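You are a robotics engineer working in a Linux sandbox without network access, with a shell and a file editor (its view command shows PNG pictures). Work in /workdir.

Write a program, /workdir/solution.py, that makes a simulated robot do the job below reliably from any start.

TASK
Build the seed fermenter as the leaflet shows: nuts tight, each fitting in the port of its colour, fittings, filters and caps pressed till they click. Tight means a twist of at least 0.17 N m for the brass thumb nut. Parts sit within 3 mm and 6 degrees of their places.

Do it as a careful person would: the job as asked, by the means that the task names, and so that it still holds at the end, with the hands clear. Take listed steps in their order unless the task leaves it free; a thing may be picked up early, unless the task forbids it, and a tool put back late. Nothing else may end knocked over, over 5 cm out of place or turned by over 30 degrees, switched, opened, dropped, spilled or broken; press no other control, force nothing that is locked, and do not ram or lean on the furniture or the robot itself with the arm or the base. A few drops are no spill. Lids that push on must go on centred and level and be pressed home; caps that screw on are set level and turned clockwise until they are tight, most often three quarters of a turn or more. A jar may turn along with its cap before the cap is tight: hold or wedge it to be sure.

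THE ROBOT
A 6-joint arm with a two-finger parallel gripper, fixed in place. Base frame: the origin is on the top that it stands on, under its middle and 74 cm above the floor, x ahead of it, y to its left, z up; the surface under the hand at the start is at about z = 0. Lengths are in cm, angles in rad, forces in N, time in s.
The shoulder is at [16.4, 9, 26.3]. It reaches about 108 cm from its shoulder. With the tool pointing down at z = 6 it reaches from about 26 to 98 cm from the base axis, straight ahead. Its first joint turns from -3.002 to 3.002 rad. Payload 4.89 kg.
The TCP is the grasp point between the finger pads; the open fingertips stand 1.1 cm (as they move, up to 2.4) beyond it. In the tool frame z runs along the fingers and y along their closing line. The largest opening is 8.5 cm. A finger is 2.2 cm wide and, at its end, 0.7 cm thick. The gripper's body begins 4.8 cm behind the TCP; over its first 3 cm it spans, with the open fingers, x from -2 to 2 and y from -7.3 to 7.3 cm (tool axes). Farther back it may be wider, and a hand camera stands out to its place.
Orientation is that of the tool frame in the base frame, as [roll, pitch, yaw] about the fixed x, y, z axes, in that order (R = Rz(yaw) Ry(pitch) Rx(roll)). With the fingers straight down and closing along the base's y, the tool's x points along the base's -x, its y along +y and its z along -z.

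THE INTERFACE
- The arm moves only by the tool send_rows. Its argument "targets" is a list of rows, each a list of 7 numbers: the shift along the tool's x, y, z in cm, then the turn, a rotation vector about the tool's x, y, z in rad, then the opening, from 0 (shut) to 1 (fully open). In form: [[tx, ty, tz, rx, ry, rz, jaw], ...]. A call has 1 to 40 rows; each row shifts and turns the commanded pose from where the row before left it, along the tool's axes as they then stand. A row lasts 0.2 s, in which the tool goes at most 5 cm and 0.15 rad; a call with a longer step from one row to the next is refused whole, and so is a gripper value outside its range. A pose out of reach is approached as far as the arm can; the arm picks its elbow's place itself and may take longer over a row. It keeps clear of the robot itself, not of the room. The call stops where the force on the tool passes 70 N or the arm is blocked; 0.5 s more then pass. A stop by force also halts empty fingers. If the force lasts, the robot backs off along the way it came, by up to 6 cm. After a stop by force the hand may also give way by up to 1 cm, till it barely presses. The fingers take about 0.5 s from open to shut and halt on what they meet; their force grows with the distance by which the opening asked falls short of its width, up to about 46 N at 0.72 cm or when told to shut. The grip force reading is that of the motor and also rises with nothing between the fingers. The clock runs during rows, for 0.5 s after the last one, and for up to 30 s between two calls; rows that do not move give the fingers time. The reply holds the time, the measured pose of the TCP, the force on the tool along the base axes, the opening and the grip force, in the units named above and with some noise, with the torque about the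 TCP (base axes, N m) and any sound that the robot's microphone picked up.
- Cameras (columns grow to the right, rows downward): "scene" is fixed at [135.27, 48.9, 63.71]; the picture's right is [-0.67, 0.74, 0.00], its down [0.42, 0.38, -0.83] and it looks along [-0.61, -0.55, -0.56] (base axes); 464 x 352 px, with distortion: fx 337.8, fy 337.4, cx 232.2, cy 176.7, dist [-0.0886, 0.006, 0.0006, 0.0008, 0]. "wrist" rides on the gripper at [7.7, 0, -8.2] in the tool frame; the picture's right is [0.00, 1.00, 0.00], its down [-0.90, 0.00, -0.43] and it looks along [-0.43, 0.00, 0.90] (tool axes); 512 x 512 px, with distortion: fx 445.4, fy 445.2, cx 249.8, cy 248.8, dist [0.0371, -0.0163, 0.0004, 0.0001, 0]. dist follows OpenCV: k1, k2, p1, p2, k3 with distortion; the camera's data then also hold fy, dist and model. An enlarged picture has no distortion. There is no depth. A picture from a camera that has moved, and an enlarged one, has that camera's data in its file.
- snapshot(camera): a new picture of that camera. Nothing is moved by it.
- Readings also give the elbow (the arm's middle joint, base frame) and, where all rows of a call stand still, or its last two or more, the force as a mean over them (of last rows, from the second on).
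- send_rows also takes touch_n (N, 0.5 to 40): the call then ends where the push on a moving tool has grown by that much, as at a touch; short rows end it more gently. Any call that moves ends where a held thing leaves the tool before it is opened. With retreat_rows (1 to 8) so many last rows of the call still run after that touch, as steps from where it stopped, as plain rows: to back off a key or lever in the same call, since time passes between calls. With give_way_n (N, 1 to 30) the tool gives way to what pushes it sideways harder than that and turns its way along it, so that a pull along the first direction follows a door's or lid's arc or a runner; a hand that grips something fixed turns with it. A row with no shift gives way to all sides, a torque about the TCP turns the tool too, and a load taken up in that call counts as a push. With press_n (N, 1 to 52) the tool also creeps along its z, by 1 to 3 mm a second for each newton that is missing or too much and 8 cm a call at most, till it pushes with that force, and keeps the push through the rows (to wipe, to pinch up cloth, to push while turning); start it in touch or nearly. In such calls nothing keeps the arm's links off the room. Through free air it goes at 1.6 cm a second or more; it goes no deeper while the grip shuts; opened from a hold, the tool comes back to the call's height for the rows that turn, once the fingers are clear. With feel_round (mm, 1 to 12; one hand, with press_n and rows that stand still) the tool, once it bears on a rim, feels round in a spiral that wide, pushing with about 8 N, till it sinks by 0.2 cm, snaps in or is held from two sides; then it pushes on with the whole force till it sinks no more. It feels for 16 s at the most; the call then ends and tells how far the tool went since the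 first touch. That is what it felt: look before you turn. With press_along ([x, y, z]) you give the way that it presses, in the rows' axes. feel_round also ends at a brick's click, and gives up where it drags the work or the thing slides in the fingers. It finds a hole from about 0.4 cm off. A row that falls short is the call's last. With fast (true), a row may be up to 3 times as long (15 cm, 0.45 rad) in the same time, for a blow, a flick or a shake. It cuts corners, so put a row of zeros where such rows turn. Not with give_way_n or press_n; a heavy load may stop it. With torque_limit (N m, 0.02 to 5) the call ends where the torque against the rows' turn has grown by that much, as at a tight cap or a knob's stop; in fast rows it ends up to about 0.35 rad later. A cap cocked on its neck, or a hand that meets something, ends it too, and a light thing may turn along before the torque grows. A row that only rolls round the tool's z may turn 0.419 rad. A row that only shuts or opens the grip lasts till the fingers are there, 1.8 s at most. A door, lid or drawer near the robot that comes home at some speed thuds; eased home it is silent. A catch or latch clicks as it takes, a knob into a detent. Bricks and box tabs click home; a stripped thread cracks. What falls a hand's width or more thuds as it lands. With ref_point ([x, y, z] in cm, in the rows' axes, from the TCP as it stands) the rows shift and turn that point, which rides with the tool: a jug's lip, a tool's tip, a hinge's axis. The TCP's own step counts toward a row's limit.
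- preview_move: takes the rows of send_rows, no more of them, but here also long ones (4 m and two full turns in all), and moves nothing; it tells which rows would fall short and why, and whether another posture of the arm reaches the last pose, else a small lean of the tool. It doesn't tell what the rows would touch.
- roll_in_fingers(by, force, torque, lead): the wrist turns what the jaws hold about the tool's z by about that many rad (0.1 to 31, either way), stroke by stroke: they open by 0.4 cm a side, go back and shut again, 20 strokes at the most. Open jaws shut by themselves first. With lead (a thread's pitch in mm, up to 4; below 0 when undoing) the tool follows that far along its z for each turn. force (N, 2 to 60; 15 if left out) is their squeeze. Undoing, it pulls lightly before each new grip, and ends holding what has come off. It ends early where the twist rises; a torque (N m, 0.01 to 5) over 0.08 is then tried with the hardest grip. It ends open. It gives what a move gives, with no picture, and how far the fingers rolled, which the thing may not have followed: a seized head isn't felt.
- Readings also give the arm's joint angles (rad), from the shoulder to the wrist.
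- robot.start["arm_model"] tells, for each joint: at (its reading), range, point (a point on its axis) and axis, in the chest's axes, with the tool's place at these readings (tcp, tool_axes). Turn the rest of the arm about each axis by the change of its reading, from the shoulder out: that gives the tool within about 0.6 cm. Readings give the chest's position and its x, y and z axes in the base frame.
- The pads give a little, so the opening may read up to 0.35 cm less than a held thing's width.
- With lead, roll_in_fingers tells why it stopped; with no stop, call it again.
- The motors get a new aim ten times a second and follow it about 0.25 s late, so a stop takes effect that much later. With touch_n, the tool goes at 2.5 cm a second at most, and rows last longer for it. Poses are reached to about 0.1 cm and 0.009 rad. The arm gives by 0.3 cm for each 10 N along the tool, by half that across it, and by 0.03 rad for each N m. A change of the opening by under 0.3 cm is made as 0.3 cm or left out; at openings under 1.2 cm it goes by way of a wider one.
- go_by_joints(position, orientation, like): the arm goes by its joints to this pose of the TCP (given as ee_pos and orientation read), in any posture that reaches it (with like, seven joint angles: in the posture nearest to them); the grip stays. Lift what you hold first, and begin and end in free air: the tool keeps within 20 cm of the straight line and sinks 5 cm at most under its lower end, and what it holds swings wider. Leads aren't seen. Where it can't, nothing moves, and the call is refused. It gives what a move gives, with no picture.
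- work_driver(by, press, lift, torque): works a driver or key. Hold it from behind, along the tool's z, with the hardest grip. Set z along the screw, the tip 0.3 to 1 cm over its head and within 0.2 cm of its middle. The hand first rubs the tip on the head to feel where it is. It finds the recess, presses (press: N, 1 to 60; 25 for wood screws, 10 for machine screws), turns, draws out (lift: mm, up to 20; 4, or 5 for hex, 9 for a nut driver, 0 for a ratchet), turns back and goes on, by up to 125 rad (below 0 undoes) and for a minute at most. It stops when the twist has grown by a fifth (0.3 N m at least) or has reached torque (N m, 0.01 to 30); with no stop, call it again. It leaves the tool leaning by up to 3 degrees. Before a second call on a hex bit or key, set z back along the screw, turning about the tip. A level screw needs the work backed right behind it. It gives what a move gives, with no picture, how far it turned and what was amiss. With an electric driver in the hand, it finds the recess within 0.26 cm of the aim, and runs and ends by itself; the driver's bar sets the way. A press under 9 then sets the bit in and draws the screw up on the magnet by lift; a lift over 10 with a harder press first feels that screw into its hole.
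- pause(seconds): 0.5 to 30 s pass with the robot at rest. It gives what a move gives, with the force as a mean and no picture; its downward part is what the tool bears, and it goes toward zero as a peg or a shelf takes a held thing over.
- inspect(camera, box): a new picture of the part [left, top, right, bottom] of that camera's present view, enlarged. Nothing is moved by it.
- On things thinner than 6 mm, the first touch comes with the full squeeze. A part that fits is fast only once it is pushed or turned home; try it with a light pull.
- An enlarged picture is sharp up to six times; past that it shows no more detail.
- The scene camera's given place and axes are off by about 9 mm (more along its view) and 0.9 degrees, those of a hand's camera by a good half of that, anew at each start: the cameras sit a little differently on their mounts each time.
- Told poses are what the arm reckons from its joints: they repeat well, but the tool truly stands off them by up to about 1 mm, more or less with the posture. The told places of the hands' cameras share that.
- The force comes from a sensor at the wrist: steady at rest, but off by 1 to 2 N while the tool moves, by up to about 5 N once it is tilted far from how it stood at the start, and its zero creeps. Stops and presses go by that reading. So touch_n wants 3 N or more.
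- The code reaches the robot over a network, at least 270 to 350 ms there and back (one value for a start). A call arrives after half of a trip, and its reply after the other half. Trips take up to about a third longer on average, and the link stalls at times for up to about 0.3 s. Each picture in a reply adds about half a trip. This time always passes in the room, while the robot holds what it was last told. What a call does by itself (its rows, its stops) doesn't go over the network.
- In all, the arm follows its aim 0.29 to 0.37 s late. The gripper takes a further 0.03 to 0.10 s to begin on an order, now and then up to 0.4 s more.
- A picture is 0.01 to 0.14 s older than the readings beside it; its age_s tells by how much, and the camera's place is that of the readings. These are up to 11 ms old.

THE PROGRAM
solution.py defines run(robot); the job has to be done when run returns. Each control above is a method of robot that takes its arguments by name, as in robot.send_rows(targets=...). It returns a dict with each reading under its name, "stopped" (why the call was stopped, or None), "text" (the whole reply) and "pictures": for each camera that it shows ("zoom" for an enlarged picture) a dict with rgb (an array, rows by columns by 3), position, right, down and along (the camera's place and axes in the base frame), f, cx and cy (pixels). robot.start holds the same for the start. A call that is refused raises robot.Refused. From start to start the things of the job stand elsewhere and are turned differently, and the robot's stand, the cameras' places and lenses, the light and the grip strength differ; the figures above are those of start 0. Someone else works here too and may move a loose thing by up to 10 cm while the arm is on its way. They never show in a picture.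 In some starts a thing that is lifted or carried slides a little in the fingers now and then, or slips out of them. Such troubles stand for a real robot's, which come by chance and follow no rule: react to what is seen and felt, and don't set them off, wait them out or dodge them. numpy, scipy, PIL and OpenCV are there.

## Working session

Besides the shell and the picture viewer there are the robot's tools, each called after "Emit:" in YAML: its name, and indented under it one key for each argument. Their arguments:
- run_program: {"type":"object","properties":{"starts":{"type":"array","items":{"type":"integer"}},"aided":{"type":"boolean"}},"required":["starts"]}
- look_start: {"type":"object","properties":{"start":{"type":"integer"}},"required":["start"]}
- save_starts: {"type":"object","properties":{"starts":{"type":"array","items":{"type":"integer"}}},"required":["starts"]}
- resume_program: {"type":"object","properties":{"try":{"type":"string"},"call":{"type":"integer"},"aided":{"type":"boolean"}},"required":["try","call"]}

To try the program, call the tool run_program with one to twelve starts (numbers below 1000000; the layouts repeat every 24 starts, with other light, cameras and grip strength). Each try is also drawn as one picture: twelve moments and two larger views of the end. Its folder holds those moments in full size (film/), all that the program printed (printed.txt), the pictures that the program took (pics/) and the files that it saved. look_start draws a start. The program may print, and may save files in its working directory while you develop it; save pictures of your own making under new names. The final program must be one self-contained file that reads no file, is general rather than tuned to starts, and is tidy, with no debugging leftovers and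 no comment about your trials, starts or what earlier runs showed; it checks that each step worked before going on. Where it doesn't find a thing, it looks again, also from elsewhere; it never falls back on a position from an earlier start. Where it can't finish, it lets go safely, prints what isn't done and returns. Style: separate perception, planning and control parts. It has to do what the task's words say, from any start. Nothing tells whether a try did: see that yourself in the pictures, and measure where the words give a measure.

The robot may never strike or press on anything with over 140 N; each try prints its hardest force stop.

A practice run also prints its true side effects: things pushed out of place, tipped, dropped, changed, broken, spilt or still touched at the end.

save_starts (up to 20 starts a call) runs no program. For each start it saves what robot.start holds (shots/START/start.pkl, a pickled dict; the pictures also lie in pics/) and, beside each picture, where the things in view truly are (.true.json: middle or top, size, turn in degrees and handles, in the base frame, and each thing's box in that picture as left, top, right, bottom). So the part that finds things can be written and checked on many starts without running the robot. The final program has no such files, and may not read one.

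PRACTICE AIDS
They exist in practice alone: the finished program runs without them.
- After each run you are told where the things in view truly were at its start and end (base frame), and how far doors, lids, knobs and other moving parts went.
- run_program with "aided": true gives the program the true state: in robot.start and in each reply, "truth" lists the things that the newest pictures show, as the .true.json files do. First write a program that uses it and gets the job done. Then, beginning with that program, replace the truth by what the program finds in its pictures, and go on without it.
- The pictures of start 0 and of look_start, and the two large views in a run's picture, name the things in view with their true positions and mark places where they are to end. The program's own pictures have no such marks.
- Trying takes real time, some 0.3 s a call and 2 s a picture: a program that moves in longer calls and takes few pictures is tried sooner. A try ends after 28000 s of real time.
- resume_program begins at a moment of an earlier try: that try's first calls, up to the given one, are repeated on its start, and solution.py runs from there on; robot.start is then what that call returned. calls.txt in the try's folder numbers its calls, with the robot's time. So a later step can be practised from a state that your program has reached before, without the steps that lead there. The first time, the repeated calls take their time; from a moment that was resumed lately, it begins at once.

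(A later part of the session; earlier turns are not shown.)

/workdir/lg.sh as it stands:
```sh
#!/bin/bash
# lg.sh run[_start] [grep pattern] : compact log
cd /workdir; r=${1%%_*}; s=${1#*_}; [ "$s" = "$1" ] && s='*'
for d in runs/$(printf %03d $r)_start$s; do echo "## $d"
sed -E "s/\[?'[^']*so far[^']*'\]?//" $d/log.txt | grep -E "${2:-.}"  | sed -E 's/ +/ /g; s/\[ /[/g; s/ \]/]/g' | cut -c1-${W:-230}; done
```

```bash
cd /workdir && W=170 ./lg.sh 31 'TROUBLE|EXAMINE|UPTURN|DRAG|END|left the tool|force' 
```

```text
## runs/031_start24
[27|46] send_rows 12 [-0.02 -0.04 1.13] {'touch_n': 3} -> z 13.85 F [0.1, -0.3, 0.4] T [0.05, 0.03, 0.02] o 0.0 g 42.3 stopped in row 9: the force on the tool changed by 
[165|294] send_rows 7 [-0.82 0.02 1.09] {'touch_n': 5} -> z 14.40 F [0.8, 1.5, 2.0] T [-0.22, 0.26, -0.09] o 1.08 g 52.1 stopped in row 7: the force on the tool changed b
[185|332] send_rows 9 [0.01 0. 1.75] {'touch_n': 5} -> z 16.82 F [-0.1, 0.0, -1.9] T [0.0, -0.02, 0.02] o 2.11 g 51.7 stopped in row 9: the force on the tool changed by a
[217|376] send_rows 11 [-15.13 -10.75 -15.45] {} -> z 17.28 F [-0.1, 0.4, -0.1] T [-0.06, 0.01, 0.0] o 0.0 g 41.9 stopped in row 4: the held thing left the tool; the comm
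[217|376] !! TROUBLE the thumb nut is not where it was
[227|411] EXAMINE thumb nut [65.2 12.2 1.1] lean 73 low -0.10 q 0.67 []
[227|412] UPTURN thumb nut (20, -44, '[89. 5. 0.8] lean 9 low -0.13')
[240|445] send_rows 8 [0.89 -0.07 1.17] {'touch_n': 4} -> z 3.18 F [-1.3, -0.4, 0.7] T [0.01, -0.15, -0.06] o 2.4 g 52.0 stopped in row 7: the force on the tool changed b
[252|483] EXAMINE thumb nut [89.1 4.5 0.7] lean 0 low -0.13 q 0.77 []
[268|511] send_rows 5 [0.01 0.01 0.94] {'touch_n': 6} -> z 17.44 F [0.1, 0.2, 0.5] T [-0.09, -0.08, 0.02] o 2.4 g 51.8 stopped in row 5: the force on the tool changed by 
[380|1213] roll_in_fingers 1 [0 0 0] {'by': 6.0, 'force': 15, 'torque': 0.25, 'lead': 1.0} -> z 16.71 F [-0.7, 0.36, -0.38] T [-0.06, -0.09, 0.01] o 3.48 g 0.0 the twist 
[392|1296] roll_in_fingers 1 [0 0 0] {'by': 6.0, 'force': 15, 'torque': 0.25, 'lead': 1.0} -> z 16.97 F [-0.76, -0.14, -0.57] T [0.03, -0.11, 0.0] o 3.52 g 0.1 ['fingers 
[393|1406] roll_in_fingers 1 [0 0 0] {'by': 6.0, 'force': 15, 'torque': 0.25, 'lead': 1.0} -> z 16.94 F [-0.91, 0.32, -0.64] T [-0.04, -0.1, 0.0] o 3.52 g 0.0 ['fingers r
[394|1463] roll_in_fingers 1 [0 0 0] {'by': 6.0, 'force': 15, 'torque': 0.25, 'lead': 1.0} -> z 16.96 F [-1.33, 0.5, -0.29] T [-0.06, -0.17, 0.0] o 3.52 g 0.0 the twist a
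[396|1464] !! TROUBLE a nut does not get tight
[408|1524] roll_in_fingers 1 [0 0 0] {'by': 6.0, 'force': 15, 'torque': 0.25, 'lead': 1.0} -> z 17.32 F [-1.36, 0.09, -0.64] T [-0.01, -0.18, -0.01] o 3.52 g 0.0 the twis
[428|1717] roll_in_fingers 1 [0 0 0] {'by': 6.0, 'force': 15, 'torque': 0.25, 'lead': 1.0} -> z 16.81 F [-1.19, -0.14, -0.69] T [0.02, -0.14, -0.01] o 3.52 g 0.0 the twis
[440|1790] roll_in_fingers 1 [0 0 0] {'by': 6.0, 'force': 15, 'torque': 0.25, 'lead': 1.0} -> z 16.93 F [-1.13, 0.45, -0.67] T [-0.05, -0.15, 0.0] o 3.52 g 0.0 the twist 
[452|1877] roll_in_fingers 1 [0 0 0] {'by': 6.0, 'force': 15, 'torque': 0.25, 'lead': 1.0} -> z 16.74 F [-0.62, 0.45, -0.42] T [-0.07, -0.07, -0.02] o 3.52 g 0.1 the twis
[464|1962] roll_in_fingers 1 [0 0 0] {'by': 6.0, 'force': 15, 'torque': 0.25, 'lead': 1.0} -> z 16.93 F [-1.01, 0.28, -0.39] T [-0.02, -0.13, 0.0] o 3.52 g 0.1 the twist 
[483|2025] send_rows 8 [0.01 -0.05 1.53] {'touch_n': 6} -> z 18.21 F [-1.0, 1.1, 1.4] T [-0.08, -0.07, 0.0] o 1.68 g 51.8 stopped in row 8: the force on the tool changed 
[488|2062] send_rows 4 [0. 0. 0.68] {'touch_n': 6} -> z 18.17 F [-1.2, 1.0, 2.0] T [-0.04, -0.12, -0.02] o 1.68 g 51.5 stopped in row 3: the force on the tool changed by 
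[490|2127] send_rows 4 [-0.01 0.02 0.78] {'touch_n': 6} -> z 18.20 F [-1.5, 0.3, 2.2] T [-0.02, -0.13, -0.02] o 1.68 g 51.8 stopped in row 3: the force on the tool change
[495|2161] send_rows 2 [0. 0.01 0.32] {'touch_n': 6} -> z 17.72 F [-1.1, 0.0, 1.6] T [0.01, -0.15, -0.01] o 1.68 g 51.8 stopped in row 2: the force on the tool changed by
[499|2188] send_rows 2 [0. 0.01 0.32] {'touch_n': 6} -> z 17.72 F [-0.9, -0.1, 1.2] T [0.0, -0.19, 0.0] o 1.68 g 51.5 stopped in row 2: the force on the tool changed by a
[501|2237] send_rows 2 [0. 0.01 0.32] {'touch_n': 6} -> z 17.73 F [-1.2, 0.9, 1.7] T [-0.03, -0.08, -0.01] o 1.68 g 51.4 stopped in row 2: the force on the tool changed b
[521|2338] send_rows 11 [-0.04 0.01 1.05] {'touch_n': 3} -> z 19.30 F [-0.9, 0.0, 0.3] T [-0.02, -0.12, 0.0] o 0.0 g 38.3 stopped in row 8: the force on the tool changed 
[679|2840] send_rows 11 [-0.05 0.03 1.05] {'touch_n': 3} -> z 20.49 F [-1.0, 0.4, 0.6] T [-0.04, -0.1, 0.0] o 0.0 g 42.0 stopped in row 8: the force on the tool changed b
[733|3016] send_rows 7 [0. 0.02 1.25] {'touch_n': 6} -> z 20.59 F [-1.2, 0.0, -0.8] T [-0.08, -0.06, -0.01] o 1.4 g 52.3 stopped in row 6: the force on the tool changed b
[760|3104] send_rows 7 [-0.03 0.05 1.23] {'touch_n': 6} -> z 21.89 F [-0.7, 0.3, 0.0] T [-0.03, -0.06, 0.01] o 2.56 g 51.7 stopped in row 7: the force on the tool changed
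[805|3237] END real 3237s
## runs/031_start25
[27|53] send_rows 11 [-0.06 0. 1.06] {'touch_n': 3} -> z 13.87 F [0.4, -0.4, 0.9] T [0.03, -0.02, 0.02] o 0.0 g 41.0 stopped in row 10: the force on the tool changed by a
[118|220] send_rows 8 [0.15 -0.01 1.45] {'touch_n': 6} -> z 15.45 F [-0.6, 1.0, 0.0] T [-0.02, -0.05, 0.0] o 1.43 g 55.8 stopped in row 7: the force on the tool changed b
[165|329] send_rows 7 [-0.66 -0.08 1.19] {'touch_n': 5} -> z 14.76 F [1.4, -0.9, 1.1] T [0.21, 0.31, 0.05] o 1.03 g 55.6 stopped in row 5: the force on the tool changed b
[185|361] send_rows 9 [0. -0.01 1.72] {'touch_n': 5} -> z 16.79 F [-0.2, -0.1, -1.8] T [0.0, -0.02, -0.01] o 2.2 g 55.7 stopped in row 9: the force on the tool changed by
[340|1067] roll_in_fingers 1 [0 0 0] {'by': 6.0, 'force': 15, 'torque': 0.25, 'lead': 1.0} -> z 16.82 F [-0.32, 0.64, -0.48] T [-0.08, -0.03, 0.01] o 3.52 g 0.0 the twist
[352|1132] roll_in_fingers 1 [0 0 0] {'by': 6.0, 'force': 15, 'torque': 0.25, 'lead': 1.0} -> z 17.03 F [0.27, -0.38, 0.07] T [0.04, 0.04, 0.0] o 3.56 g 0.0 ['fingers rol
[353|1245] roll_in_fingers 1 [0 0 0] {'by': 6.0, 'force': 15, 'torque': 0.25, 'lead': 1.0} -> z 16.98 F [0.06, 0.18, 0.49] T [-0.02, -0.01, 0.01] o 3.56 g 0.0 ['fingers r
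[354|1277] roll_in_fingers 1 [0 0 0] {'by': 6.0, 'force': 15, 'torque': 0.25, 'lead': 1.0} -> z 17.00 F [0.18, 0.18, 0.04] T [-0.04, 0.02, 0.0] o 3.56 g 0.1 the twist at 
[368|1356] send_rows 16 [0. 0. 0.1] {'torque_limit': 0.08} -> z 16.94 F [-0.7, 2.1, 0.6] T [0.01, -0.04, -0.03] o 2.31 g 5.3 stopped in row 16: the held thing left the to
[370|1440] roll_in_fingers 1 [0 0 0] {'by': 6.0, 'force': 15, 'torque': 0.25, 'lead': 1.0} -> z 16.88 F [0.19, -0.21, -0.03] T [0.03, 0.03, -0.01] o 3.52 g 0.0 the twist 
[382|1507] roll_in_fingers 1 [0 0 0] {'by': 6.0, 'force': 15, 'torque': 0.25, 'lead': 1.0} -> z 16.66 F [0.46, -0.16, 0.22] T [0.04, 0.06, 0.01] o 3.61 g 0.0 the twist at
[394|1579] roll_in_fingers 1 [0 0 0] {'by': 6.0, 'force': 15, 'torque': 0.25, 'lead': 1.0} -> z 17.13 F [0.21, -0.48, -0.62] T [0.11, 0.03, 0.0] o 3.56 g 0.1 the twist at
[406|1639] roll_in_fingers 1 [0 0 0] {'by': 6.0, 'force': 15, 'torque': 0.25, 'lead': 1.0} -> z 16.83 F [-0.36, -0.37, -0.09] T [0.05, -0.06, 0.01] o 3.56 g 0.0 the twist
[425|1688] send_rows 8 [0. -0.01 1.48] {'touch_n': 6} -> z 18.06 F [-1.0, 1.4, 1.4] T [0.04, 0.09, -0.02] o 1.67 g 55.6 stopped in row 6: the force on the tool changed by
[454|1884] send_rows 12 [0.02 0.03 1.14] {'touch_n': 3} -> z 19.35 F [0.8, -0.2, 0.8] T [0.03, 0.11, -0.01] o 0.0 g 41.3 stopped in row 4: the force on the tool changed b
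[565|2215] send_rows 19 [-0.03 0.01 7.24] {'touch_n': 6} -> z 19.55 F [0.4, 0.9, -0.1] T [-0.15, 0.07, -0.01] o 1.67 g 55.7 stopped in row 19: the force on the tool chang
[608|2365] send_rows 11 [0. 0.02 1.1] {'touch_n': 3} -> z 20.54 F [0.5, 0.1, 0.7] T [-0.02, 0.08, -0.01] o 0.0 g 45.4 stopped in row 8: the force on the tool changed by a
[687|2594] send_rows 7 [0.01 -0.05 1.26] {'touch_n': 6} -> z 21.91 F [0.5, -0.9, 1.2] T [0.1, 0.09, 0.0] o 2.55 g 56.3 stopped in row 7: the force on the tool changed by 
[691|2620] send_rows 2 [0. 0. 0.37] {'touch_n': 6} -> z 21.80 F [0.6, -0.4, 0.8] T [0.03, 0.11, 0.0] o 2.55 g 55.5 stopped in row 2: the force on the tool changed by as m
[728|2758] END real 2758s
## runs/031_start26
[27|48] send_rows 11 [-0.03 -0.01 1.09] {'touch_n': 3} -> z 13.89 F [-0.1, 0.3, 1.3] T [-0.04, -0.03, 0.0] o 0.0 g 40.1 stopped in row 9: the force on the tool changed by
[119|203] send_rows 8 [-0.01 -0.02 1.44] {'touch_n': 6} -> z 15.58 F [-0.1, 0.0, 0.8] T [0.0, -0.02, 0.0] o 1.49 g 50.2 stopped in row 7: the force on the tool changed by
[165|298] send_rows 7 [-0.63 -0.06 1.2] {'touch_n': 5} -> z 14.73 F [-1.3, 0.3, 0.7] T [-0.04, -0.16, -0.04] o 1.12 g 49.7 stopped in row 7: the force on the tool changed
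[185|334] send_rows 9 [-0.01 -0.02 1.7] {'touch_n': 5} -> z 16.85 F [0.1, -0.4, -1.2] T [0.05, 0.01, 0.0] o 2.15 g 50.2 stopped in row 9: the force on the tool changed by
[204|364] send_rows 6 [0.04 -0.01 1.02] {'touch_n': 6} -> z 17.56 F [0.8, -0.2, 1.1] T [-0.03, 0.04, -0.01] o 2.38 g 49.6 stopped in row 6: the force on the tool changed 
[242|431] send_rows 6 [-0.04 0.03 1.03] {'touch_n': 6} -> z 17.41 F [0.3, 0.2, -1.3] T [0.01, 0.02, 0.03] o 2.41 g 49.3 stopped in row 6: the force on the tool changed by
[335|1040] roll_in_fingers 1 [0 0 0] {'by': 6.0, 'force': 15, 'torque': 0.25, 'lead': 1.0} -> z 16.74 F [-0.04, 0.12, 0.33] T [-0.07, 0.0, 0.04] o 3.53 g 0.0 the twist at
[347|1110] roll_in_fingers 1 [0 0 0] {'by': 6.0, 'force': 15, 'torque': 0.25, 'lead': 1.0} -> z 16.98 F [-0.24, 0.43, 0.24] T [-0.02, -0.06, 0.03] o 3.53 g 0.1 ['fingers 
[348|1207] roll_in_fingers 1 [0 0 0] {'by': 6.0, 'force': 15, 'torque': 0.25, 'lead': 1.0} -> z 16.93 F [-0.02, 0.56, 0.16] T [-0.07, -0.02, 0.03] o 3.53 g 0.1 ['fingers 
[349|1261] roll_in_fingers 1 [0 0 0] {'by': 6.0, 'force': 15, 'torque': 0.25, 'lead': 1.0} -> z 16.93 F [-0.25, 0.2, 0.54] T [-0.03, -0.05, 0.03] o 3.53 g 0.1 the twist a
[369|1443] roll_in_fingers 1 [0 0 0] {'by': 6.0, 'force': 15, 'torque': 0.25, 'lead': 1.0} -> z 16.88 F [-0.3, 0.42, 0.79] T [-0.05, -0.09, 0.03] o 3.53 g 0.1 the twist a
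[381|1514] roll_in_fingers 1 [0 0 0] {'by': 6.0, 'force': 15, 'torque': 0.25, 'lead': 1.0} -> z 16.89 F [-0.22, 0.37, 0.79] T [-0.06, -0.04, 0.03] o 3.53 g 0.0 the twist 
[393|1575] roll_in_fingers 1 [0 0 0] {'by': 6.0, 'force': 15, 'torque': 0.25, 'lead': 1.0} -> z 17.04 F [-0.25, 0.16, 0.9] T [-0.02, -0.05, 0.05] o 3.53 g 0.1 the twist a
[405|1641] roll_in_fingers 1 [0 0 0] {'by': 6.0, 'force': 15, 'torque': 0.25, 'lead': 1.0} -> z 16.91 F [-0.33, -0.09, 0.88] T [0.03, -0.06, 0.04] o 3.53 g 0.1 the twist 
[426|1699] send_rows 8 [0.01 -0.05 1.57] {'touch_n': 6} -> z 17.96 F [-0.8, 0.1, 3.6] T [0.0, -0.07, 0.05] o 1.68 g 50.1 stopped in row 7: the force on the tool changed b
[436|1822] send_rows 2 [-0.01 0.03 0.3] {'touch_n': 6} -> z 17.53 F [-0.4, 0.5, 1.7] T [-0.03, -0.16, 0.04] o 1.68 g 49.8 stopped in row 2: the force on the tool changed 
[446|1894] send_rows 2 [-0.01 0.02 0.29] {'touch_n': 6} -> z 17.54 F [-0.4, 0.4, 1.2] T [-0.09, -0.1, 0.01] o 1.68 g 49.5 stopped in row 2: the force on the tool changed 
[447|1900] !! TROUBLE the blanking bung does not go into its place
[453|1917] send_rows 4 [0.03 0.01 0.63] {'touch_n': 4} -> z 12.16 F [-0.1, 0.2, 2.3] T [-0.07, -0.03, 0.06] o 1.68 g 49.8 stopped in row 4: the force on the tool changed 
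[472|1965] send_rows 8 [0.04 -0.01 1.52] {'touch_n': 6} -> z 18.05 F [-1.5, 1.4, 1.9] T [-0.09, -0.07, 0.05] o 1.68 g 49.9 stopped in row 7: the force on the tool changed
[477|1989] send_rows 2 [0. 0. 0.31] {'touch_n': 6} -> z 17.61 F [-0.8, 0.7, 2.1] T [-0.05, -0.1, 0.06] o 1.68 g 49.8 stopped in row 2: the force on the tool changed by as
[484|2050] send_rows 2 [0. 0. 0.25] {'touch_n': 6} -> z 17.55 F [0.0, 0.5, 1.0] T [-0.06, -0.07, 0.05] o 1.68 g 49.9 stopped in row 2: the force on the tool changed by as
[662|2579] send_rows 8 [0.02 0.01 1.53] {'touch_n': 6} -> z 21.89 F [-0.8, 0.1, 0.0] T [0.0, 0.0, 0.06] o 2.21 g 49.9 stopped in row 5: the force on the tool changed by a
[714|2719] send_rows 7 [-0.02 0.01 1.23] {'touch_n': 6} -> z 21.99 F [-1.2, 0.8, 2.0] T [-0.03, -0.19, 0.07] o 2.61 g 49.4 stopped in row 7: the force on the tool changed
[754|2839] END real 2839s
## runs/031_start27
[27|48] send_rows 12 [0.01 0.03 1.17] {'touch_n': 3} -> z 13.90 F [0.1, 1.1, 1.0] T [-0.11, -0.01, 0.02] o 0.0 g 36.2 stopped in row 11: the force on the tool changed by 
[163|301] send_rows 8 [-0.88 -0.02 1.11] {'touch_n': 5} -> z 14.49 F [0.1, -1.1, 1.1] T [0.14, 0.06, 0.1] o 1.12 g 55.7 stopped in row 8: the force on the tool changed by
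[183|336] send_rows 9 [0.01 0. 1.74] {'touch_n': 5} -> z 16.82 F [-0.4, -0.3, -1.5] T [0.06, -0.08, 0.03] o 2.16 g 55.5 stopped in row 9: the force on the tool changed by
[221|401] send_rows 6 [-0.03 0.04 1.01] {'touch_n': 6} -> z 17.47 F [0.6, -0.1, -0.3] T [-0.12, -0.01, 0.03] o 2.4 g 55.9 stopped in row 6: the force on the tool changed 
[240|437] send_rows 6 [-0.04 -0.04 1.01] {'touch_n': 6} -> z 17.46 F [-2.0, -0.1, -0.5] T [-0.07, 0.07, 0.03] o 2.31 g 55.0 stopped in row 6: the force on the tool change
[333|1082] roll_in_fingers 1 [0 0 0] {'by': 6.0, 'force': 15, 'torque': 0.25, 'lead': 1.0} -> z 16.83 F [-0.25, 0.09, -0.12] T [-0.04, -0.07, 0.0] o 3.6 g 0.0 the twist a
[345|1156] roll_in_fingers 1 [0 0 0] {'by': 6.0, 'force': 15, 'torque': 0.25, 'lead': 1.0} -> z 17.11 F [0.21, 0.73, 0.39] T [-0.16, 0.01, -0.01] o 3.52 g 0.0 ['fingers r
[346|1264] roll_in_fingers 1 [0 0 0] {'by': 6.0, 'force': 15, 'torque': 0.25, 'lead': 1.0} -> z 17.09 F [-0.2, -0.5, 0.81] T [0.09, -0.02, -0.01] o 3.52 g 0.1 ['fingers r
[347|1322] roll_in_fingers 1 [0 0 0] {'by': 6.0, 'force': 15, 'torque': 0.25, 'lead': 1.0} -> z 17.08 F [-0.48, 0.17, 0.5] T [-0.01, -0.06, 0.01] o 3.52 g 0.1 the twist a
[367|1530] roll_in_fingers 1 [0 0 0] {'by': 6.0, 'force': 15, 'torque': 0.25, 'lead': 1.0} -> z 16.81 F [0.11, 0.21, -0.12] T [0.0, -0.01, 0.02] o 3.52 g 0.0 the twist at
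[379|1592] roll_in_fingers 1 [0 0 0] {'by': 6.0, 'force': 15, 'torque': 0.25, 'lead': 1.0} -> z 16.83 F [-0.29, -0.25, -0.14] T [0.06, -0.06, 0.0] o 3.52 g 0.1 the twist 
[391|1646] roll_in_fingers 1 [0 0 0] {'by': 6.0, 'force': 15, 'torque': 0.25, 'lead': 1.0} -> z 16.93 F [0.14, 0.55, 0.32] T [-0.04, 0.02, 0.04] o 3.55 g 0.1 the twist at
[403|1698] roll_in_fingers 1 [0 0 0] {'by': 6.0, 'force': 15, 'torque': 0.25, 'lead': 1.0} -> z 16.90 F [0.31, -0.32, 0.4] T [0.07, 0.02, 0.01] o 3.55 g 0.0 the twist at 
[424|1757] send_rows 9 [-0.03 0.04 1.6] {'touch_n': 6} -> z 18.08 F [-0.2, 0.9, -0.1] T [-0.1, -0.01, 0.04] o 1.68 g 56.4 stopped in row 7: the force on the tool changed 
[430|1786] send_rows 3 [0. 0. 0.58] {'touch_n': 6} -> z 17.92 F [-0.5, 0.6, 2.3] T [-0.03, 0.05, 0.01] o 1.68 g 55.3 stopped in row 3: the force on the tool changed by as
[432|1821] send_rows 4 [-0.01 0.01 0.71] {'touch_n': 6} -> z 17.96 F [-0.7, 0.5, 2.5] T [-0.04, -0.1, 0.0] o 1.68 g 55.7 stopped in row 4: the force on the tool changed b
[441|1867] send_rows 2 [0. 0. 0.22] {'touch_n': 6} -> z 17.47 F [0.5, -0.3, 1.5] T [0.01, -0.1, 0.02] o 1.68 g 56.2 stopped in row 2: the force on the tool changed by as 
[461|1968] send_rows 12 [-0.06 0.01 1.14] {'touch_n': 3} -> z 19.28 F [0.0, 0.3, 1.1] T [-0.01, -0.02, 0.02] o 0.0 g 40.9 stopped in row 9: the force on the tool changed 
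< truncated lines 100-194 >
....67 -0.04 1.3] {'touch_n': 5} -> z 14.52 F [0.8, -1.5, 0.1] T [0.26, 0.1, 0.19] o 1.08 g 43.2 stopped in row 8: the force on the tool changed by 
[188|355] send_rows 9 [0. -0.01 1.71] {'touch_n': 5} -> z 16.82 F [-0.9, 0.2, -1.1] T [-0.02, -0.13, 0.01] o 2.12 g 42.9 stopped in row 9: the force on the tool changed b
[226|425] send_rows 5 [-0.01 -0.04 0.97] {'touch_n': 6} -> z 17.42 F [1.8, 0.5, -0.7] T [-0.03, -0.1, 0.01] o 2.36 g 43.0 stopped in row 5: the force on the tool changed 
[346|1147] roll_in_fingers 1 [0 0 0] {'by': 6.0, 'force': 15, 'torque': 0.25, 'lead': 1.0} -> z 16.84 F [-0.79, -0.19, 0.68] T [0.03, -0.09, 0.01] o 3.52 g 0.0 the twist 
[358|1262] roll_in_fingers 1 [0 0 0] {'by': 6.0, 'force': 15, 'torque': 0.25, 'lead': 1.0} -> z 16.87 F [-0.23, -0.25, -0.41] T [0.03, -0.03, -0.01] o 3.52 g 0.0 the twis
[374|1370] roll_in_fingers 1 [0 0 0] {'by': 6.0, 'force': 15, 'torque': 0.25, 'lead': 1.0} -> z 16.84 F [-0.44, -0.4, 0.33] T [0.03, -0.08, 0.01] o 3.52 g 0.0 the twist a
[386|1428] roll_in_fingers 1 [0 0 0] {'by': 6.0, 'force': 15, 'torque': 0.25, 'lead': 1.0} -> z 16.83 F [-0.29, -0.38, 0.27] T [-0.01, -0.06, -0.01] o 3.52 g 0.1 the twis
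[398|1484] roll_in_fingers 1 [0 0 0] {'by': 6.0, 'force': 15, 'torque': 0.25, 'lead': 1.0} -> z 16.85 F [-0.7, -0.24, 0.21] T [-0.01, -0.1, 0.01] o 3.52 g 0.0 the twist a
[410|1538] roll_in_fingers 1 [0 0 0] {'by': 6.0, 'force': 15, 'torque': 0.25, 'lead': 1.0} -> z 16.88 F [-0.64, -1.07, 0.22] T [0.14, -0.1, 0.0] o 3.52 g 0.1 the twist at
[429|1588] send_rows 8 [-0.01 0.01 1.51] {'touch_n': 6} -> z 18.08 F [-0.2, -0.6, 1.5] T [0.1, -0.04, -0.01] o 1.68 g 42.8 stopped in row 7: the force on the tool changed
[434|1612] send_rows 2 [0. 0. 0.31] {'touch_n': 6} -> z 17.63 F [0.1, -0.2, 0.6] T [0.01, -0.03, -0.01] o 1.68 g 43.0 stopped in row 2: the force on the tool changed by a
[441|1664] send_rows 2 [0. 0.01 0.27] {'touch_n': 6} -> z 17.59 F [-0.2, -0.7, 0.6] T [0.05, -0.06, -0.01] o 1.68 g 42.7 stopped in row 2: the force on the tool changed b
[459|1728] send_rows 12 [-0.07 -0.04 1.19] {'touch_n': 3} -> z 19.29 F [0.2, 0.0, 0.6] T [0.02, 0.05, 0.0] o 0.0 g 30.3 stopped in row 8: the force on the tool changed by
[623|2189] send_rows 11 [-0.02 0. 1.08] {'touch_n': 3} -> z 20.51 F [-0.3, -0.1, 1.0] T [-0.01, -0.03, 0.01] o 0.0 g 32.9 stopped in row 9: the force on the tool changed 
[728|2480] send_rows 7 [-0.04 -0.04 1.2] {'touch_n': 6} -> z 24.70 F [0.6, -0.5, -0.1] T [0.08, 0.02, 0.01] o 3.36 g 42.8 stopped in row 7: the force on the tool changed 
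[743|2537] END real 2537s
## runs/031_start32
[27|47] send_rows 12 [-0.07 0.03 1.18] {'touch_n': 3} -> z 13.89 F [-0.2, -0.7, 0.2] T [0.1, -0.03, 0.02] o 0.0 g 56.7 stopped in row 10: the force on the tool changed by
[166|312] send_rows 7 [-0.63 -0.03 1.21] {'touch_n': 5} -> z 14.66 F [-1.4, 0.4, -0.2] T [-0.03, -0.22, -0.07] o 1.0 g 79.6 stopped in row 7: the force on the tool change
[186|349] send_rows 9 [-0.02 -0.01 1.73] {'touch_n': 5} -> z 16.87 F [0.1, 0.2, -1.6] T [-0.03, 0.01, 0.01] o 2.21 g 79.7 stopped in row 9: the force on the tool changed 
[243|446] send_rows 6 [-0.02 0.04 1.04] {'touch_n': 6} -> z 17.39 F [-1.9, -1.7, -2.4] T [-0.01, -0.04, 0.01] o 2.35 g 79.9 stopped in row 6: the force on the tool change
[262|532] send_rows 16 [0. 0. 0.1] {'torque_limit': 0.08} -> z 17.15 F [0.0, -0.5, -0.1] T [-0.01, -0.02, -0.01] o 2.35 g 21.6 stopped in row 8: the held thing left the t
[277|589] send_rows 16 [0. 0. 0.1] {'torque_limit': 0.08} -> z 17.06 F [0.4, -0.6, 0.1] T [0.01, 0.02, 0.01] o 2.33 g 23.1 stopped in row 9: the held thing left the tool;
[316|765] send_rows 16 [0. 0. 0.1] {'torque_limit': 0.08} -> z 17.20 F [-0.1, -0.3, 0.3] T [0.04, -0.02, 0.0] o 2.33 g 7.5 stopped in row 16: the held thing left the tool
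[336|864] send_rows 16 [0. 0. 0.1] {'torque_limit': 0.08} -> z 17.05 F [0.0, -0.1, -0.5] T [0.0, 0.0, 0.0] o 2.33 g 8.0 stopped in row 11: the held thing left the tool; t
[355|962] send_rows 16 [0. 0. 0.1] {'torque_limit': 0.08} -> z 16.77 F [-1.2, 0.0, -0.7] T [0.04, -0.1, -0.02] o 2.4 g 12.6 stopped in row 7: the held thing left the tool
[357|998] roll_in_fingers 1 [0 0 0] {'by': 6.0, 'force': 15, 'torque': 0.25, 'lead': 1.0} -> z 16.70 F [-0.1, 0.08, 0.06] T [-0.01, 0.01, -0.01] o 3.52 g 0.0 the twist at
[369|1075] roll_in_fingers 1 [0 0 0] {'by': 6.0, 'force': 15, 'torque': 0.25, 'lead': 1.0} -> z 17.05 F [-0.83, -0.55, 0.01] T [0.06, -0.1, -0.01] o 3.48 g 0.1 ['fingers 
[370|1146] roll_in_fingers 1 [0 0 0] {'by': 6.0, 'force': 15, 'torque': 0.25, 'lead': 1.0} -> z 16.94 F [-0.06, -0.09, -0.01] T [-0.01, -0.02, -0.01] o 3.48 g 0.1 ['finge
[371|1212] roll_in_fingers 1 [0 0 0] {'by': 6.0, 'force': 15, 'torque': 0.25, 'lead': 1.0} -> z 16.90 F [-0.38, 0.43, 0.18] T [-0.1, -0.02, 0.0] o 3.52 g 0.1 the twist at
[391|1391] roll_in_fingers 1 [0 0 0] {'by': 6.0, 'force': 15, 'torque': 0.25, 'lead': 1.0} -> z 16.85 F [-0.37, 0.28, -0.28] T [-0.05, -0.08, -0.02] o 3.48 g 0.1 the twis
[403|1453] roll_in_fingers 1 [0 0 0] {'by': 6.0, 'force': 15, 'torque': 0.25, 'lead': 1.0} -> z 16.92 F [0.85, -0.09, 0.47] T [0.01, 0.1, -0.01] o 3.52 g 0.0 the twist at
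[415|1525] roll_in_fingers 1 [0 0 0] {'by': 6.0, 'force': 15, 'torque': 0.25, 'lead': 1.0} -> z 17.00 F [-0.07, -0.44, -0.52] T [0.04, -0.01, 0.0] o 3.48 g 0.0 the twist 
[427|1597] roll_in_fingers 1 [0 0 0] {'by': 6.0, 'force': 15, 'torque': 0.25, 'lead': 1.0} -> z 16.94 F [0.17, 0.37, -0.2] T [-0.04, 0.02, 0.0] o 3.48 g 0.0 the twist at 
[446|1655] send_rows 8 [-0.01 -0.01 1.51] {'touch_n': 6} -> z 17.63 F [0.3, 0.3, 0.6] T [-0.05, 0.01, -0.01] o 1.68 g 80.0 stopped in row 8: the force on the tool changed
[608|2137] send_rows 11 [-0.03 0.01 1.09] {'touch_n': 3} -> z 20.53 F [0.4, -0.3, 0.7] T [0.04, 0.06, -0.01] o 0.0 g 69.2 stopped in row 9: the force on the tool changed 
[688|2393] send_rows 7 [0.01 -0.02 1.26] {'touch_n': 6} -> z 21.98 F [0.7, -0.6, -0.9] T [0.13, -0.02, -0.02] o 2.56 g 79.3 stopped in row 7: the force on the tool change
[704|2462] send_rows 11 [-0.02 0.03 1.04] {'touch_n': 3} -> z 23.55 F [0.5, 0.3, 0.8] T [-0.03, 0.07, 0.0] o 0.0 g 70.4 stopped in row 8: the force on the tool changed by
[717|2517] !! TROUBLE the exhaust filter is not where it was
[727|2559] EXAMINE exhaust filter [49.3 7.8 1.4] lean 0 low -0.09 q 0.88 []
[743|2585] send_rows 7 [-0.04 -0.02 1.27] {'touch_n': 6} -> z 24.80 F [-0.1, 0.4, 0.4] T [-0.07, 0.06, 0.0] o 3.36 g 76.7 stopped in row 7: the force on the tool changed 
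[761|2666] END real 2666s
## runs/031_start33
[27|53] send_rows 12 [-0.02 0.01 1.14] {'touch_n': 3} -> z 13.87 F [0.5, -0.3, 0.4] T [0.04, 0.05, 0.0] o 0.0 g 54.7 stopped in row 10: the force on the tool changed by a
[157|306] send_rows 7 [-0.68 0.01 1.2] {'touch_n': 5} -> z 14.54 F [0.3, -2.0, -0.5] T [0.32, 0.06, 0.26] o 1.09 g 68.7 stopped in row 7: the force on the tool changed by
[177|338] send_rows 9 [0. -0.01 1.7] {'touch_n': 5} -> z 16.81 F [0.3, -0.7, -2.0] T [0.09, 0.04, -0.01] o 2.21 g 68.5 stopped in row 9: the force on the tool changed by 
[292|724] send_rows 16 [0. 0. 0.1] {'torque_limit': 0.08} -> z 17.00 F [-0.3, -0.5, 0.3] T [0.1, -0.1, 0.02] o 2.37 g 17.4 stopped in row 7: the held thing left the tool;
[311|829] send_rows 16 [0. 0. 0.1] {'torque_limit': 0.08} -> z 17.09 F [-0.6, -1.3, -0.4] T [0.08, -0.05, 0.01] o 2.37 g 18.1 stopped in row 10: the held thing left the t
[348|1074] roll_in_fingers 1 [0 0 0] {'by': 6.0, 'force': 15, 'torque': 0.25, 'lead': 1.0} -> z 16.79 F [-0.3, -1.04, 0.25] T [0.16, -0.06, -0.01] o 3.52 g 0.0 the twist 
[360|1145] roll_in_fingers 1 [0 0 0] {'by': 6.0, 'force': 15, 'torque': 0.25, 'lead': 1.0} -> z 17.07 F [-0.65, -1.07, -0.45] T [0.15, -0.08, -0.01] o 3.52 g 0.0 ['finger
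[361|1249] roll_in_fingers 1 [0 0 0] {'by': 6.0, 'force': 15, 'torque': 0.25, 'lead': 1.0} -> z 17.01 F [0.21, -1.29, 0.12] T [0.19, 0.04, -0.02] o 3.46 g 0.1 ['fingers r
[362|1309] roll_in_fingers 1 [0 0 0] {'by': 6.0, 'force': 15, 'torque': 0.25, 'lead': 1.0} -> z 16.96 F [-0.1, -0.65, -0.16] T [0.07, -0.03, -0.01] o 3.55 g 0.1 the twist
[382|1482] roll_in_fingers 1 [0 0 0] {'by': 6.0, 'force': 15, 'torque': 0.25, 'lead': 1.0} -> z 16.82 F [-0.5, -0.78, 0.32] T [0.09, -0.06, 0.0] o 3.52 g 0.0 the twist at
[394|1537] roll_in_fingers 1 [0 0 0] {'by': 6.0, 'force': 15, 'torque': 0.25, 'lead': 1.0} -> z 16.86 F [0.31, -0.7, 0.59] T [0.08, 0.06, 0.01] o 3.55 g 0.0 the twist at 
[406|1614] roll_in_fingers 1 [0 0 0] {'by': 6.0, 'force': 15, 'torque': 0.25, 'lead': 1.0} -> z 17.02 F [0.17, -1.14, 0.2] T [0.16, 0.02, 0.0] o 3.52 g 0.0 the twist at t
[418|1678] roll_in_fingers 1 [0 0 0] {'by': 6.0, 'force': 15, 'torque': 0.25, 'lead': 1.0} -> z 16.87 F [0.54, -0.49, 0.62] T [0.04, 0.08, 0.0] o 3.52 g 0.0 the twist at 
[439|1735] send_rows 8 [-0.04 -0.05 1.55] {'touch_n': 6} -> z 18.14 F [0.1, -0.5, -0.2] T [0.07, 0.02, 0.0] o 1.66 g 68.2 stopped in row 6: the force on the tool changed 
[444|1763] send_rows 2 [0. 0. 0.36] {'touch_n': 6} -> z 17.64 F [-0.9, -0.6, 0.8] T [0.13, -0.05, 0.01] o 1.66 g 68.5 stopped in row 2: the force on the tool changed by a
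[449|1790] send_rows 2 [0. 0. 0.23] {'touch_n': 6} -> z 17.52 F [-0.1, -0.7, 1.1] T [0.11, -0.04, 0.02] o 1.66 g 68.6 stopped in row 2: the force on the tool changed by a
[451|1831] send_rows 2 [0. 0. 0.25] {'touch_n': 6} -> z 17.53 F [0.4, 0.1, 0.1] T [0.01, 0.02, 0.0] o 1.66 g 68.9 stopped in row 2: the force on the tool changed by as mu
[587|2232] send_rows 19 [0.07 -0.05 7.22] {'touch_n': 6} -> z 18.54 F [1.1, 0.6, 1.2] T [0.14, 0.01, -0.01] o 1.66 g 68.4 stopped in row 19: the force on the tool changed
[604|2304] send_rows 12 [-0.03 -0.07 1.11] {'touch_n': 3} -> z 20.49 F [0.2, -0.7, 2.0] T [0.11, 0.01, 0.01] o 0.0 g 58.9 stopped in row 8: the force on the tool changed 
[698|2587] send_rows 11 [0.02 0.02 1.09] {'touch_n': 3} -> z 23.52 F [-0.6, -1.3, 1.6] T [0.2, -0.07, 0.02] o 0.0 g 58.5 stopped in row 7: the force on the tool changed b
[738|2716] send_rows 12 [0. 0.01 1.13] {'touch_n': 3} -> z 26.31 F [0.1, -1.3, 2.2] T [0.19, 0.04, 0.01] o 0.0 g 58.6 stopped in row 8: the force on the tool changed by a
[752|2772] END real 2772s
## runs/031_start34
[27|45] send_rows 11 [0.01 0.01 1.07] {'touch_n': 3} -> z 13.90 F [0.3, -0.9, 0.7] T [0.16, 0.07, 0.0] o 0.0 g 37.2 stopped in row 9: the force on the tool changed by as 
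[94|154] send_rows 7 [-0.03 -0.01 1.38] {'touch_n': 6} -> z 14.79 F [0.2, 0.1, -0.6] T [0.07, 0.12, -0.01] o 1.48 g 46.1 stopped in row 7: the force on the tool changed b
[163|307] send_rows 8 [-0.71 -0.02 1.21] {'touch_n': 5} -> z 14.54 F [-0.8, -0.3, 1.7] T [0.02, -0.05, -0.01] o 1.07 g 45.7 stopped in row 8: the force on the tool change
[182|345] send_rows 7 [-0.01 0.05 1.39] {'touch_n': 6} -> z 18.63 F [0.7, -0.7, -1.3] T [0.1, 0.09, 0.0] o 2.09 g 45.2 stopped in row 7: the force on the tool changed by 
[187|360] send_rows 10 [0. -0.01 1.84] {'touch_n': 5} -> z 18.43 F [1.2, -1.6, -1.7] T [0.1, 0.04, 0.02] o 2.09 g 45.6 stopped in row 3: the force on the tool changed by 
[196|376] !! TROUBLE the head plate does not sit down
[203|384] !! TROUBLE the head plate is not where it was
[218|408] !! TROUBLE the head plate does not sit down
[225|416] !! TROUBLE the head plate is not where it was
[240|444] !! TROUBLE the head plate does not sit down
[247|454] !! TROUBLE the head plate is not where it was
[250|456] END real 456s
## runs/031_start35
[23|39] !! TROUBLE the camera could not be calibrated
[52|90] send_rows 12 [0.02 0. 1.13] {'touch_n': 3} -> z 13.86 F [0.2, -0.3, 0.8] T [0.01, 0.0, 0.01] o 0.0 g 60.5 stopped in row 10: the force on the tool changed by as m
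[119|200] send_rows 7 [0.03 0.01 1.37] {'touch_n': 6} -> z 14.80 F [-0.1, 0.4, 0.8] T [0.01, 0.01, 0.03] o 1.44 g 75.4 stopped in row 7: the force on the tool changed by 
[161|297] send_rows 6 [-0.74 0. 0.91] {'touch_n': 6} -> z 14.19 F [0.0, -0.3, -0.7] T [0.07, 0.06, 0.0] o 1.47 g 75.9 stopped in row 6: the force on the tool changed by a
[188|354] send_rows 8 [-0.85 -0.04 1.2] {'touch_n': 5} -> z 14.44 F [0.4, 0.3, 0.2] T [0.04, 0.02, 0.01] o 1.12 g 75.2 stopped in row 8: the force on the tool changed by 
[210|390] send_rows 9 [0.02 0. 1.68] {'touch_n': 5} -> z 16.73 F [0.3, 0.3, -1.6] T [-0.04, 0.04, 0.02] o 2.13 g 75.7 stopped in row 9: the force on the tool changed by a
[248|451] send_rows 5 [-0.02 0.01 0.98] {'touch_n': 6} -> z 17.46 F [-1.1, -1.6, 0.4] T [-0.05, -0.05, 0.03] o 2.42 g 75.6 stopped in row 5: the force on the tool changed
[269|487] send_rows 5 [-0.01 -0.02 0.99] {'touch_n': 6} -> z 17.45 F [1.3, -0.5, 0.3] T [0.01, 0.09, 0.01] o 2.34 g 75.7 stopped in row 5: the force on the tool changed b
[288|558] send_rows 16 [0. 0. 0.1] {'torque_limit': 0.08} -> z 17.13 F [-0.1, 0.0, 0.4] T [-0.03, 0.02, 0.0] o 2.34 g 8.5 stopped in row 6: the held thing left the tool; 
[359|945] send_rows 16 [0. 0. 0.1] {'torque_limit': 0.08} -> z 17.01 F [0.9, 0.0, 0.5] T [-0.02, 0.04, 0.06] o 2.31 g 6.9 stopped in row 14: the held thing left the tool;
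[380|1090] roll_in_fingers 1 [0 0 0] {'by': 6.0, 'force': 15, 'torque': 0.25, 'lead': 1.0} -> z 16.85 F [0.56, 0.35, 0.03] T [-0.05, 0.1, 0.02] o 3.46 g 0.1 the twist at 
[396|1220] roll_in_fingers 1 [0 0 0] {'by': 6.0, 'force': 15, 'torque': 0.25, 'lead': 1.0} -> z 16.82 F [0.41, 0.25, 0.44] T [-0.04, 0.05, 0.01] o 3.46 g 0.1 the twist at
[412|1318] roll_in_fingers 1 [0 0 0] {'by': 6.0, 'force': 15, 'torque': 0.25, 'lead': 1.0} -> z 16.86 F [0.61, 0.02, 0.33] T [0.0, 0.09, 0.03] o 3.6 g 0.0 the twist at th
[424|1374] roll_in_fingers 1 [0 0 0] {'by': 6.0, 'force': 15, 'torque': 0.25, 'lead': 1.0} -> z 16.83 F [0.65, -0.02, 0.39] T [0.02, 0.09, 0.04] o 3.46 g 0.0 the twist at
[436|1429] roll_in_fingers 1 [0 0 0] {'by': 6.0, 'force': 15, 'torque': 0.25, 'lead': 1.0} -> z 16.92 F [0.22, 0.19, 0.62] T [-0.04, 0.06, 0.01] o 3.57 g 0.0 the twist at
[448|1485] roll_in_fingers 1 [0 0 0] {'by': 6.0, 'force': 15, 'torque': 0.25, 'lead': 1.0} -> z 16.85 F [0.79, 0.25, 0.27] T [-0.05, 0.13, 0.04] o 3.46 g 0.0 the twist at
[467|1529] send_rows 8 [0.06 0.02 1.53] {'touch_n': 6} -> z 18.12 F [-0.3, 1.1, 1.7] T [-0.02, 0.11, 0.02] o 1.68 g 75.2 stopped in row 6: the force on the tool changed b
[472|1550] send_rows 4 [-0.01 0. 0.69] {'touch_n': 6} -> z 18.00 F [-0.4, 0.5, 3.3] T [-0.03, 0.11, 0.01] o 1.68 g 75.7 stopped in row 4: the force on the tool changed by
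[474|1583] send_rows 4 [0. -0.01 0.75] {'touch_n': 6} -> z 18.00 F [-0.5, 0.7, 3.7] T [-0.01, 0.14, -0.01] o 1.68 g 75.7 stopped in row 4: the force on the tool changed b
[485|1698] send_rows 2 [-0.01 0.01 0.33] {'touch_n': 6} -> z 17.55 F [0.6, 0.3, 0.8] T [-0.04, 0.13, 0.04] o 1.68 g 75.4 stopped in row 2: the force on the tool changed b
[506|1766] send_rows 11 [0.02 0. 1.07] {'touch_n': 3} -> z 19.32 F [0.9, 0.3, 1.3] T [-0.07, 0.13, 0.04] o 0.0 g 58.1 stopped in row 6: the force on the tool changed by a
[771|2501] END real 2501s
```

```bash
cd /workdir && W=210 ./lg.sh 31_34 | sed -n '/CHECKPOINT 5/,$p' | head -120
```

```text
[166|311] == CHECKPOINT 5 lay_on head plate real 311s t 266.1
[168|315] fit vessel [168] q 0.60 d [-0.042 -0.007 -0.026 0. -0. -0.412] at [70.987 -6.593 -0.033 0.047 -0.046 -68.193]
[168|315] grasp head plate yaw 1 tilt 0 0.3s
[171|318] fit head plate [171] q 0.90 d [-0.028 0.005 0.013 0. 0. -0.004] at [91.902 -8.632 -0.087 0. 0. -179.344]
[172|320] send_rows 4 [0.12 0.09 2.65] {'touch_n': 12} -> z 6.36 F [0.4, -0.3, 0.1] T [0.06, 0.05, -0.01] o 3.36 g 0.1 
[173|321] send_rows 6 [-0.03 -0.02 2.37] {'touch_n': 6} -> z 4.05 F [0.7, -0.7, 0.1] T [0.12, 0.08, 0.0] o 3.36 g 0.1 
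[174|322] fit head plate [174] q 0.95 d [-0.007 -0.014 -0.007 0. 0. -0.007] at [91.894 -8.646 -0.094 0. 0. -179.351]
[174|322] fit head plate [171, 174] q 0.93 d [0.004 0.006 0. 0. 0. 0.021] at [91.898 -8.64 -0.094 0. 0. -179.33]
[176|327] send_rows 6 [-0.01 0. -2.5] {'touch_n': 12} -> z 6.48 F [0.4, -0.1, -2.0] T [0.04, 0.05, -0.02] o 2.09 g 46.1 
[177|328] in hand head plate q 0.93>0.93 d [-0. -0.01 0.01 0. -0.16 -0.01]
[179|336] in hand head plate q 0.87>0.87 d [0. 0. -0. -0. -0.01 0.01]
[180|339] send_rows 4 [0. -0.02 2.48] {'touch_n': 12} -> z 19.67 F [0.5, -0.8, -2.0] T [0.15, 0.07, 0.01] o 2.09 g 45.7 
[181|340] in hand head plate q 0.88>0.88 d [0. 0. -0. -0. -0.01 0.]
[182|345] send_rows 7 [-0.01 0.05 1.39] {'touch_n': 6} -> z 18.63 F [0.7, -0.7, -1.3] T [0.1, 0.09, 0.0] o 2.09 g 45.2 stopped in row 7: the force on the tool changed by as much as was aske 
[182|345] lower to 1.50 got 1.85
[185|355] send_rows 1 [0.01 -0.01 0.25] {} -> z 18.39 F [1.4, -3.8, 7.3] T [0.05, 0.54, 0.07] o 2.09 g 46.0 
[187|360] send_rows 10 [0. -0.01 1.84] {'touch_n': 5} -> z 18.43 F [1.2, -1.6, -1.7] T [0.1, 0.04, 0.02] o 2.09 g 45.6 stopped in row 3: the force on the tool changed by as much as was aske 
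[187|360] lower to -0.20 got 1.65
[190|363] gauge head plate 0.70 lean 0.2 q [0.35 0.44 0.46 0.47 0.47 0.45 0.35] 
[192|367] gauge head plate None q [0.15 0.28 0.29 0.32 0.28 0.28 0.32] 
[194|370] gauge head plate 0.82 lean 0.7 q [0.38 0.36 0.4 0.44 0.45 0.45 0.37] 
[196|376] gauge head plate None q [0.16 0.32 0.32 0.31 0.3 0.31 0.31] 
[196|376] !! TROUBLE the head plate does not sit down
[200|381] fit vessel [200] q 0.62 d [0.007 -0.023 0.005 0. -0. -3.653] at [70.994 -6.616 -0.028 0.044 -0.049 -71.846]
[200|381] grasp head plate yaw 2 tilt 1 0.4s
[203|384] fit head plate [203] q 0.27 d [0.145 0.012 0.005 -0. -0. -0.884] at [71.27 -6.722 13.492 -0.422 -0.516 -69.305]
[203|384] !! TROUBLE the head plate is not where it was
[207|388] gauge head plate None q [0.2 0.26 0.26 0.33 0.32 0.3 0.31] 
[209|390] gauge head plate None q [0.17 0.28 0.29 0.29 0.29 0.28 0.32] 
[211|394] gauge head plate 0.72 lean 0.4 q [0.37 0.38 0.38 0.35 0.44 0.35 0.35] 
[212|395] gauge head plate 0.85 lean 0.8 q [0.38 0.38 0.39 0.42 0.42 0.44 0.35] 
[214|399] gauge head plate None q [0.15 0.26 0.3 0.28 0.29 0.27 0.32] 
[216|403] gauge head plate 0.80 lean 0.7 q [0.38 0.39 0.4 0.41 0.42 0.42 0.28] 
[218|408] gauge head plate None q [0.24 0.32 0.35 0.34 0.33 0.33 0.32] 
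[218|408] !! TROUBLE the head plate does not sit down
[222|412] fit vessel [222] q 0.60 d [-0.018 -0.001 0. -0. 0. -0.01] at [70.975 -6.617 -0.028 0.044 -0.049 -71.856]
[222|413] grasp head plate yaw 1 tilt 1 0.3s
[225|416] fit head plate [225] q 0.29 d [0.13 0.009 -0.005 0. 0. -1.354] at [71.27 -6.707 13.464 -0.492 -0.513 -69.853]
[225|416] !! TROUBLE the head plate is not where it was
[229|422] gauge head plate None q [0.19 0.26 0.3 0.27 0.33 0.35 0.31] 
[231|424] gauge head plate None q [0.15 0.26 0.29 0.28 0.28 0.27 0.33] 
[233|429] gauge head plate 0.81 lean 0.8 q [0.38 0.38 0.4 0.41 0.43 0.3 0.34] 
[234|430] gauge head plate 0.83 lean 0.9 q [0.38 0.38 0.4 0.42 0.43 0.44 0.34] 
[236|434] gauge head plate None q [0.14 0.24 0.29 0.28 0.3 0.29 0.24] 
[238|439] gauge head plate 0.65 lean 0.4 q [0.38 0.4 0.4 0.42 0.43 0.35 0.3] 
[240|444] gauge head plate None q [0.28 0.33 0.33 0.31 0.28 0.33 0.29] 
[240|444] !! TROUBLE the head plate does not sit down
[244|450] fit vessel [244] q 0.59 d [0.021 0.003 0.007 -0. 0. 1.188] at [70.996 -6.614 -0.021 0.045 -0.048 -70.668]
[244|450] grasp head plate yaw 2 tilt 0 0.4s
[247|454] fit head plate [247] q 0.30 d [0.174 -0.039 0.006 0. -0. -1.925] at [71.298 -6.741 13.33 -0.045 -0.376 -70.418]
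[247|454] !! TROUBLE the head plate is not where it was
[250|456] TRUTH []
[250|456] END real 456s
```

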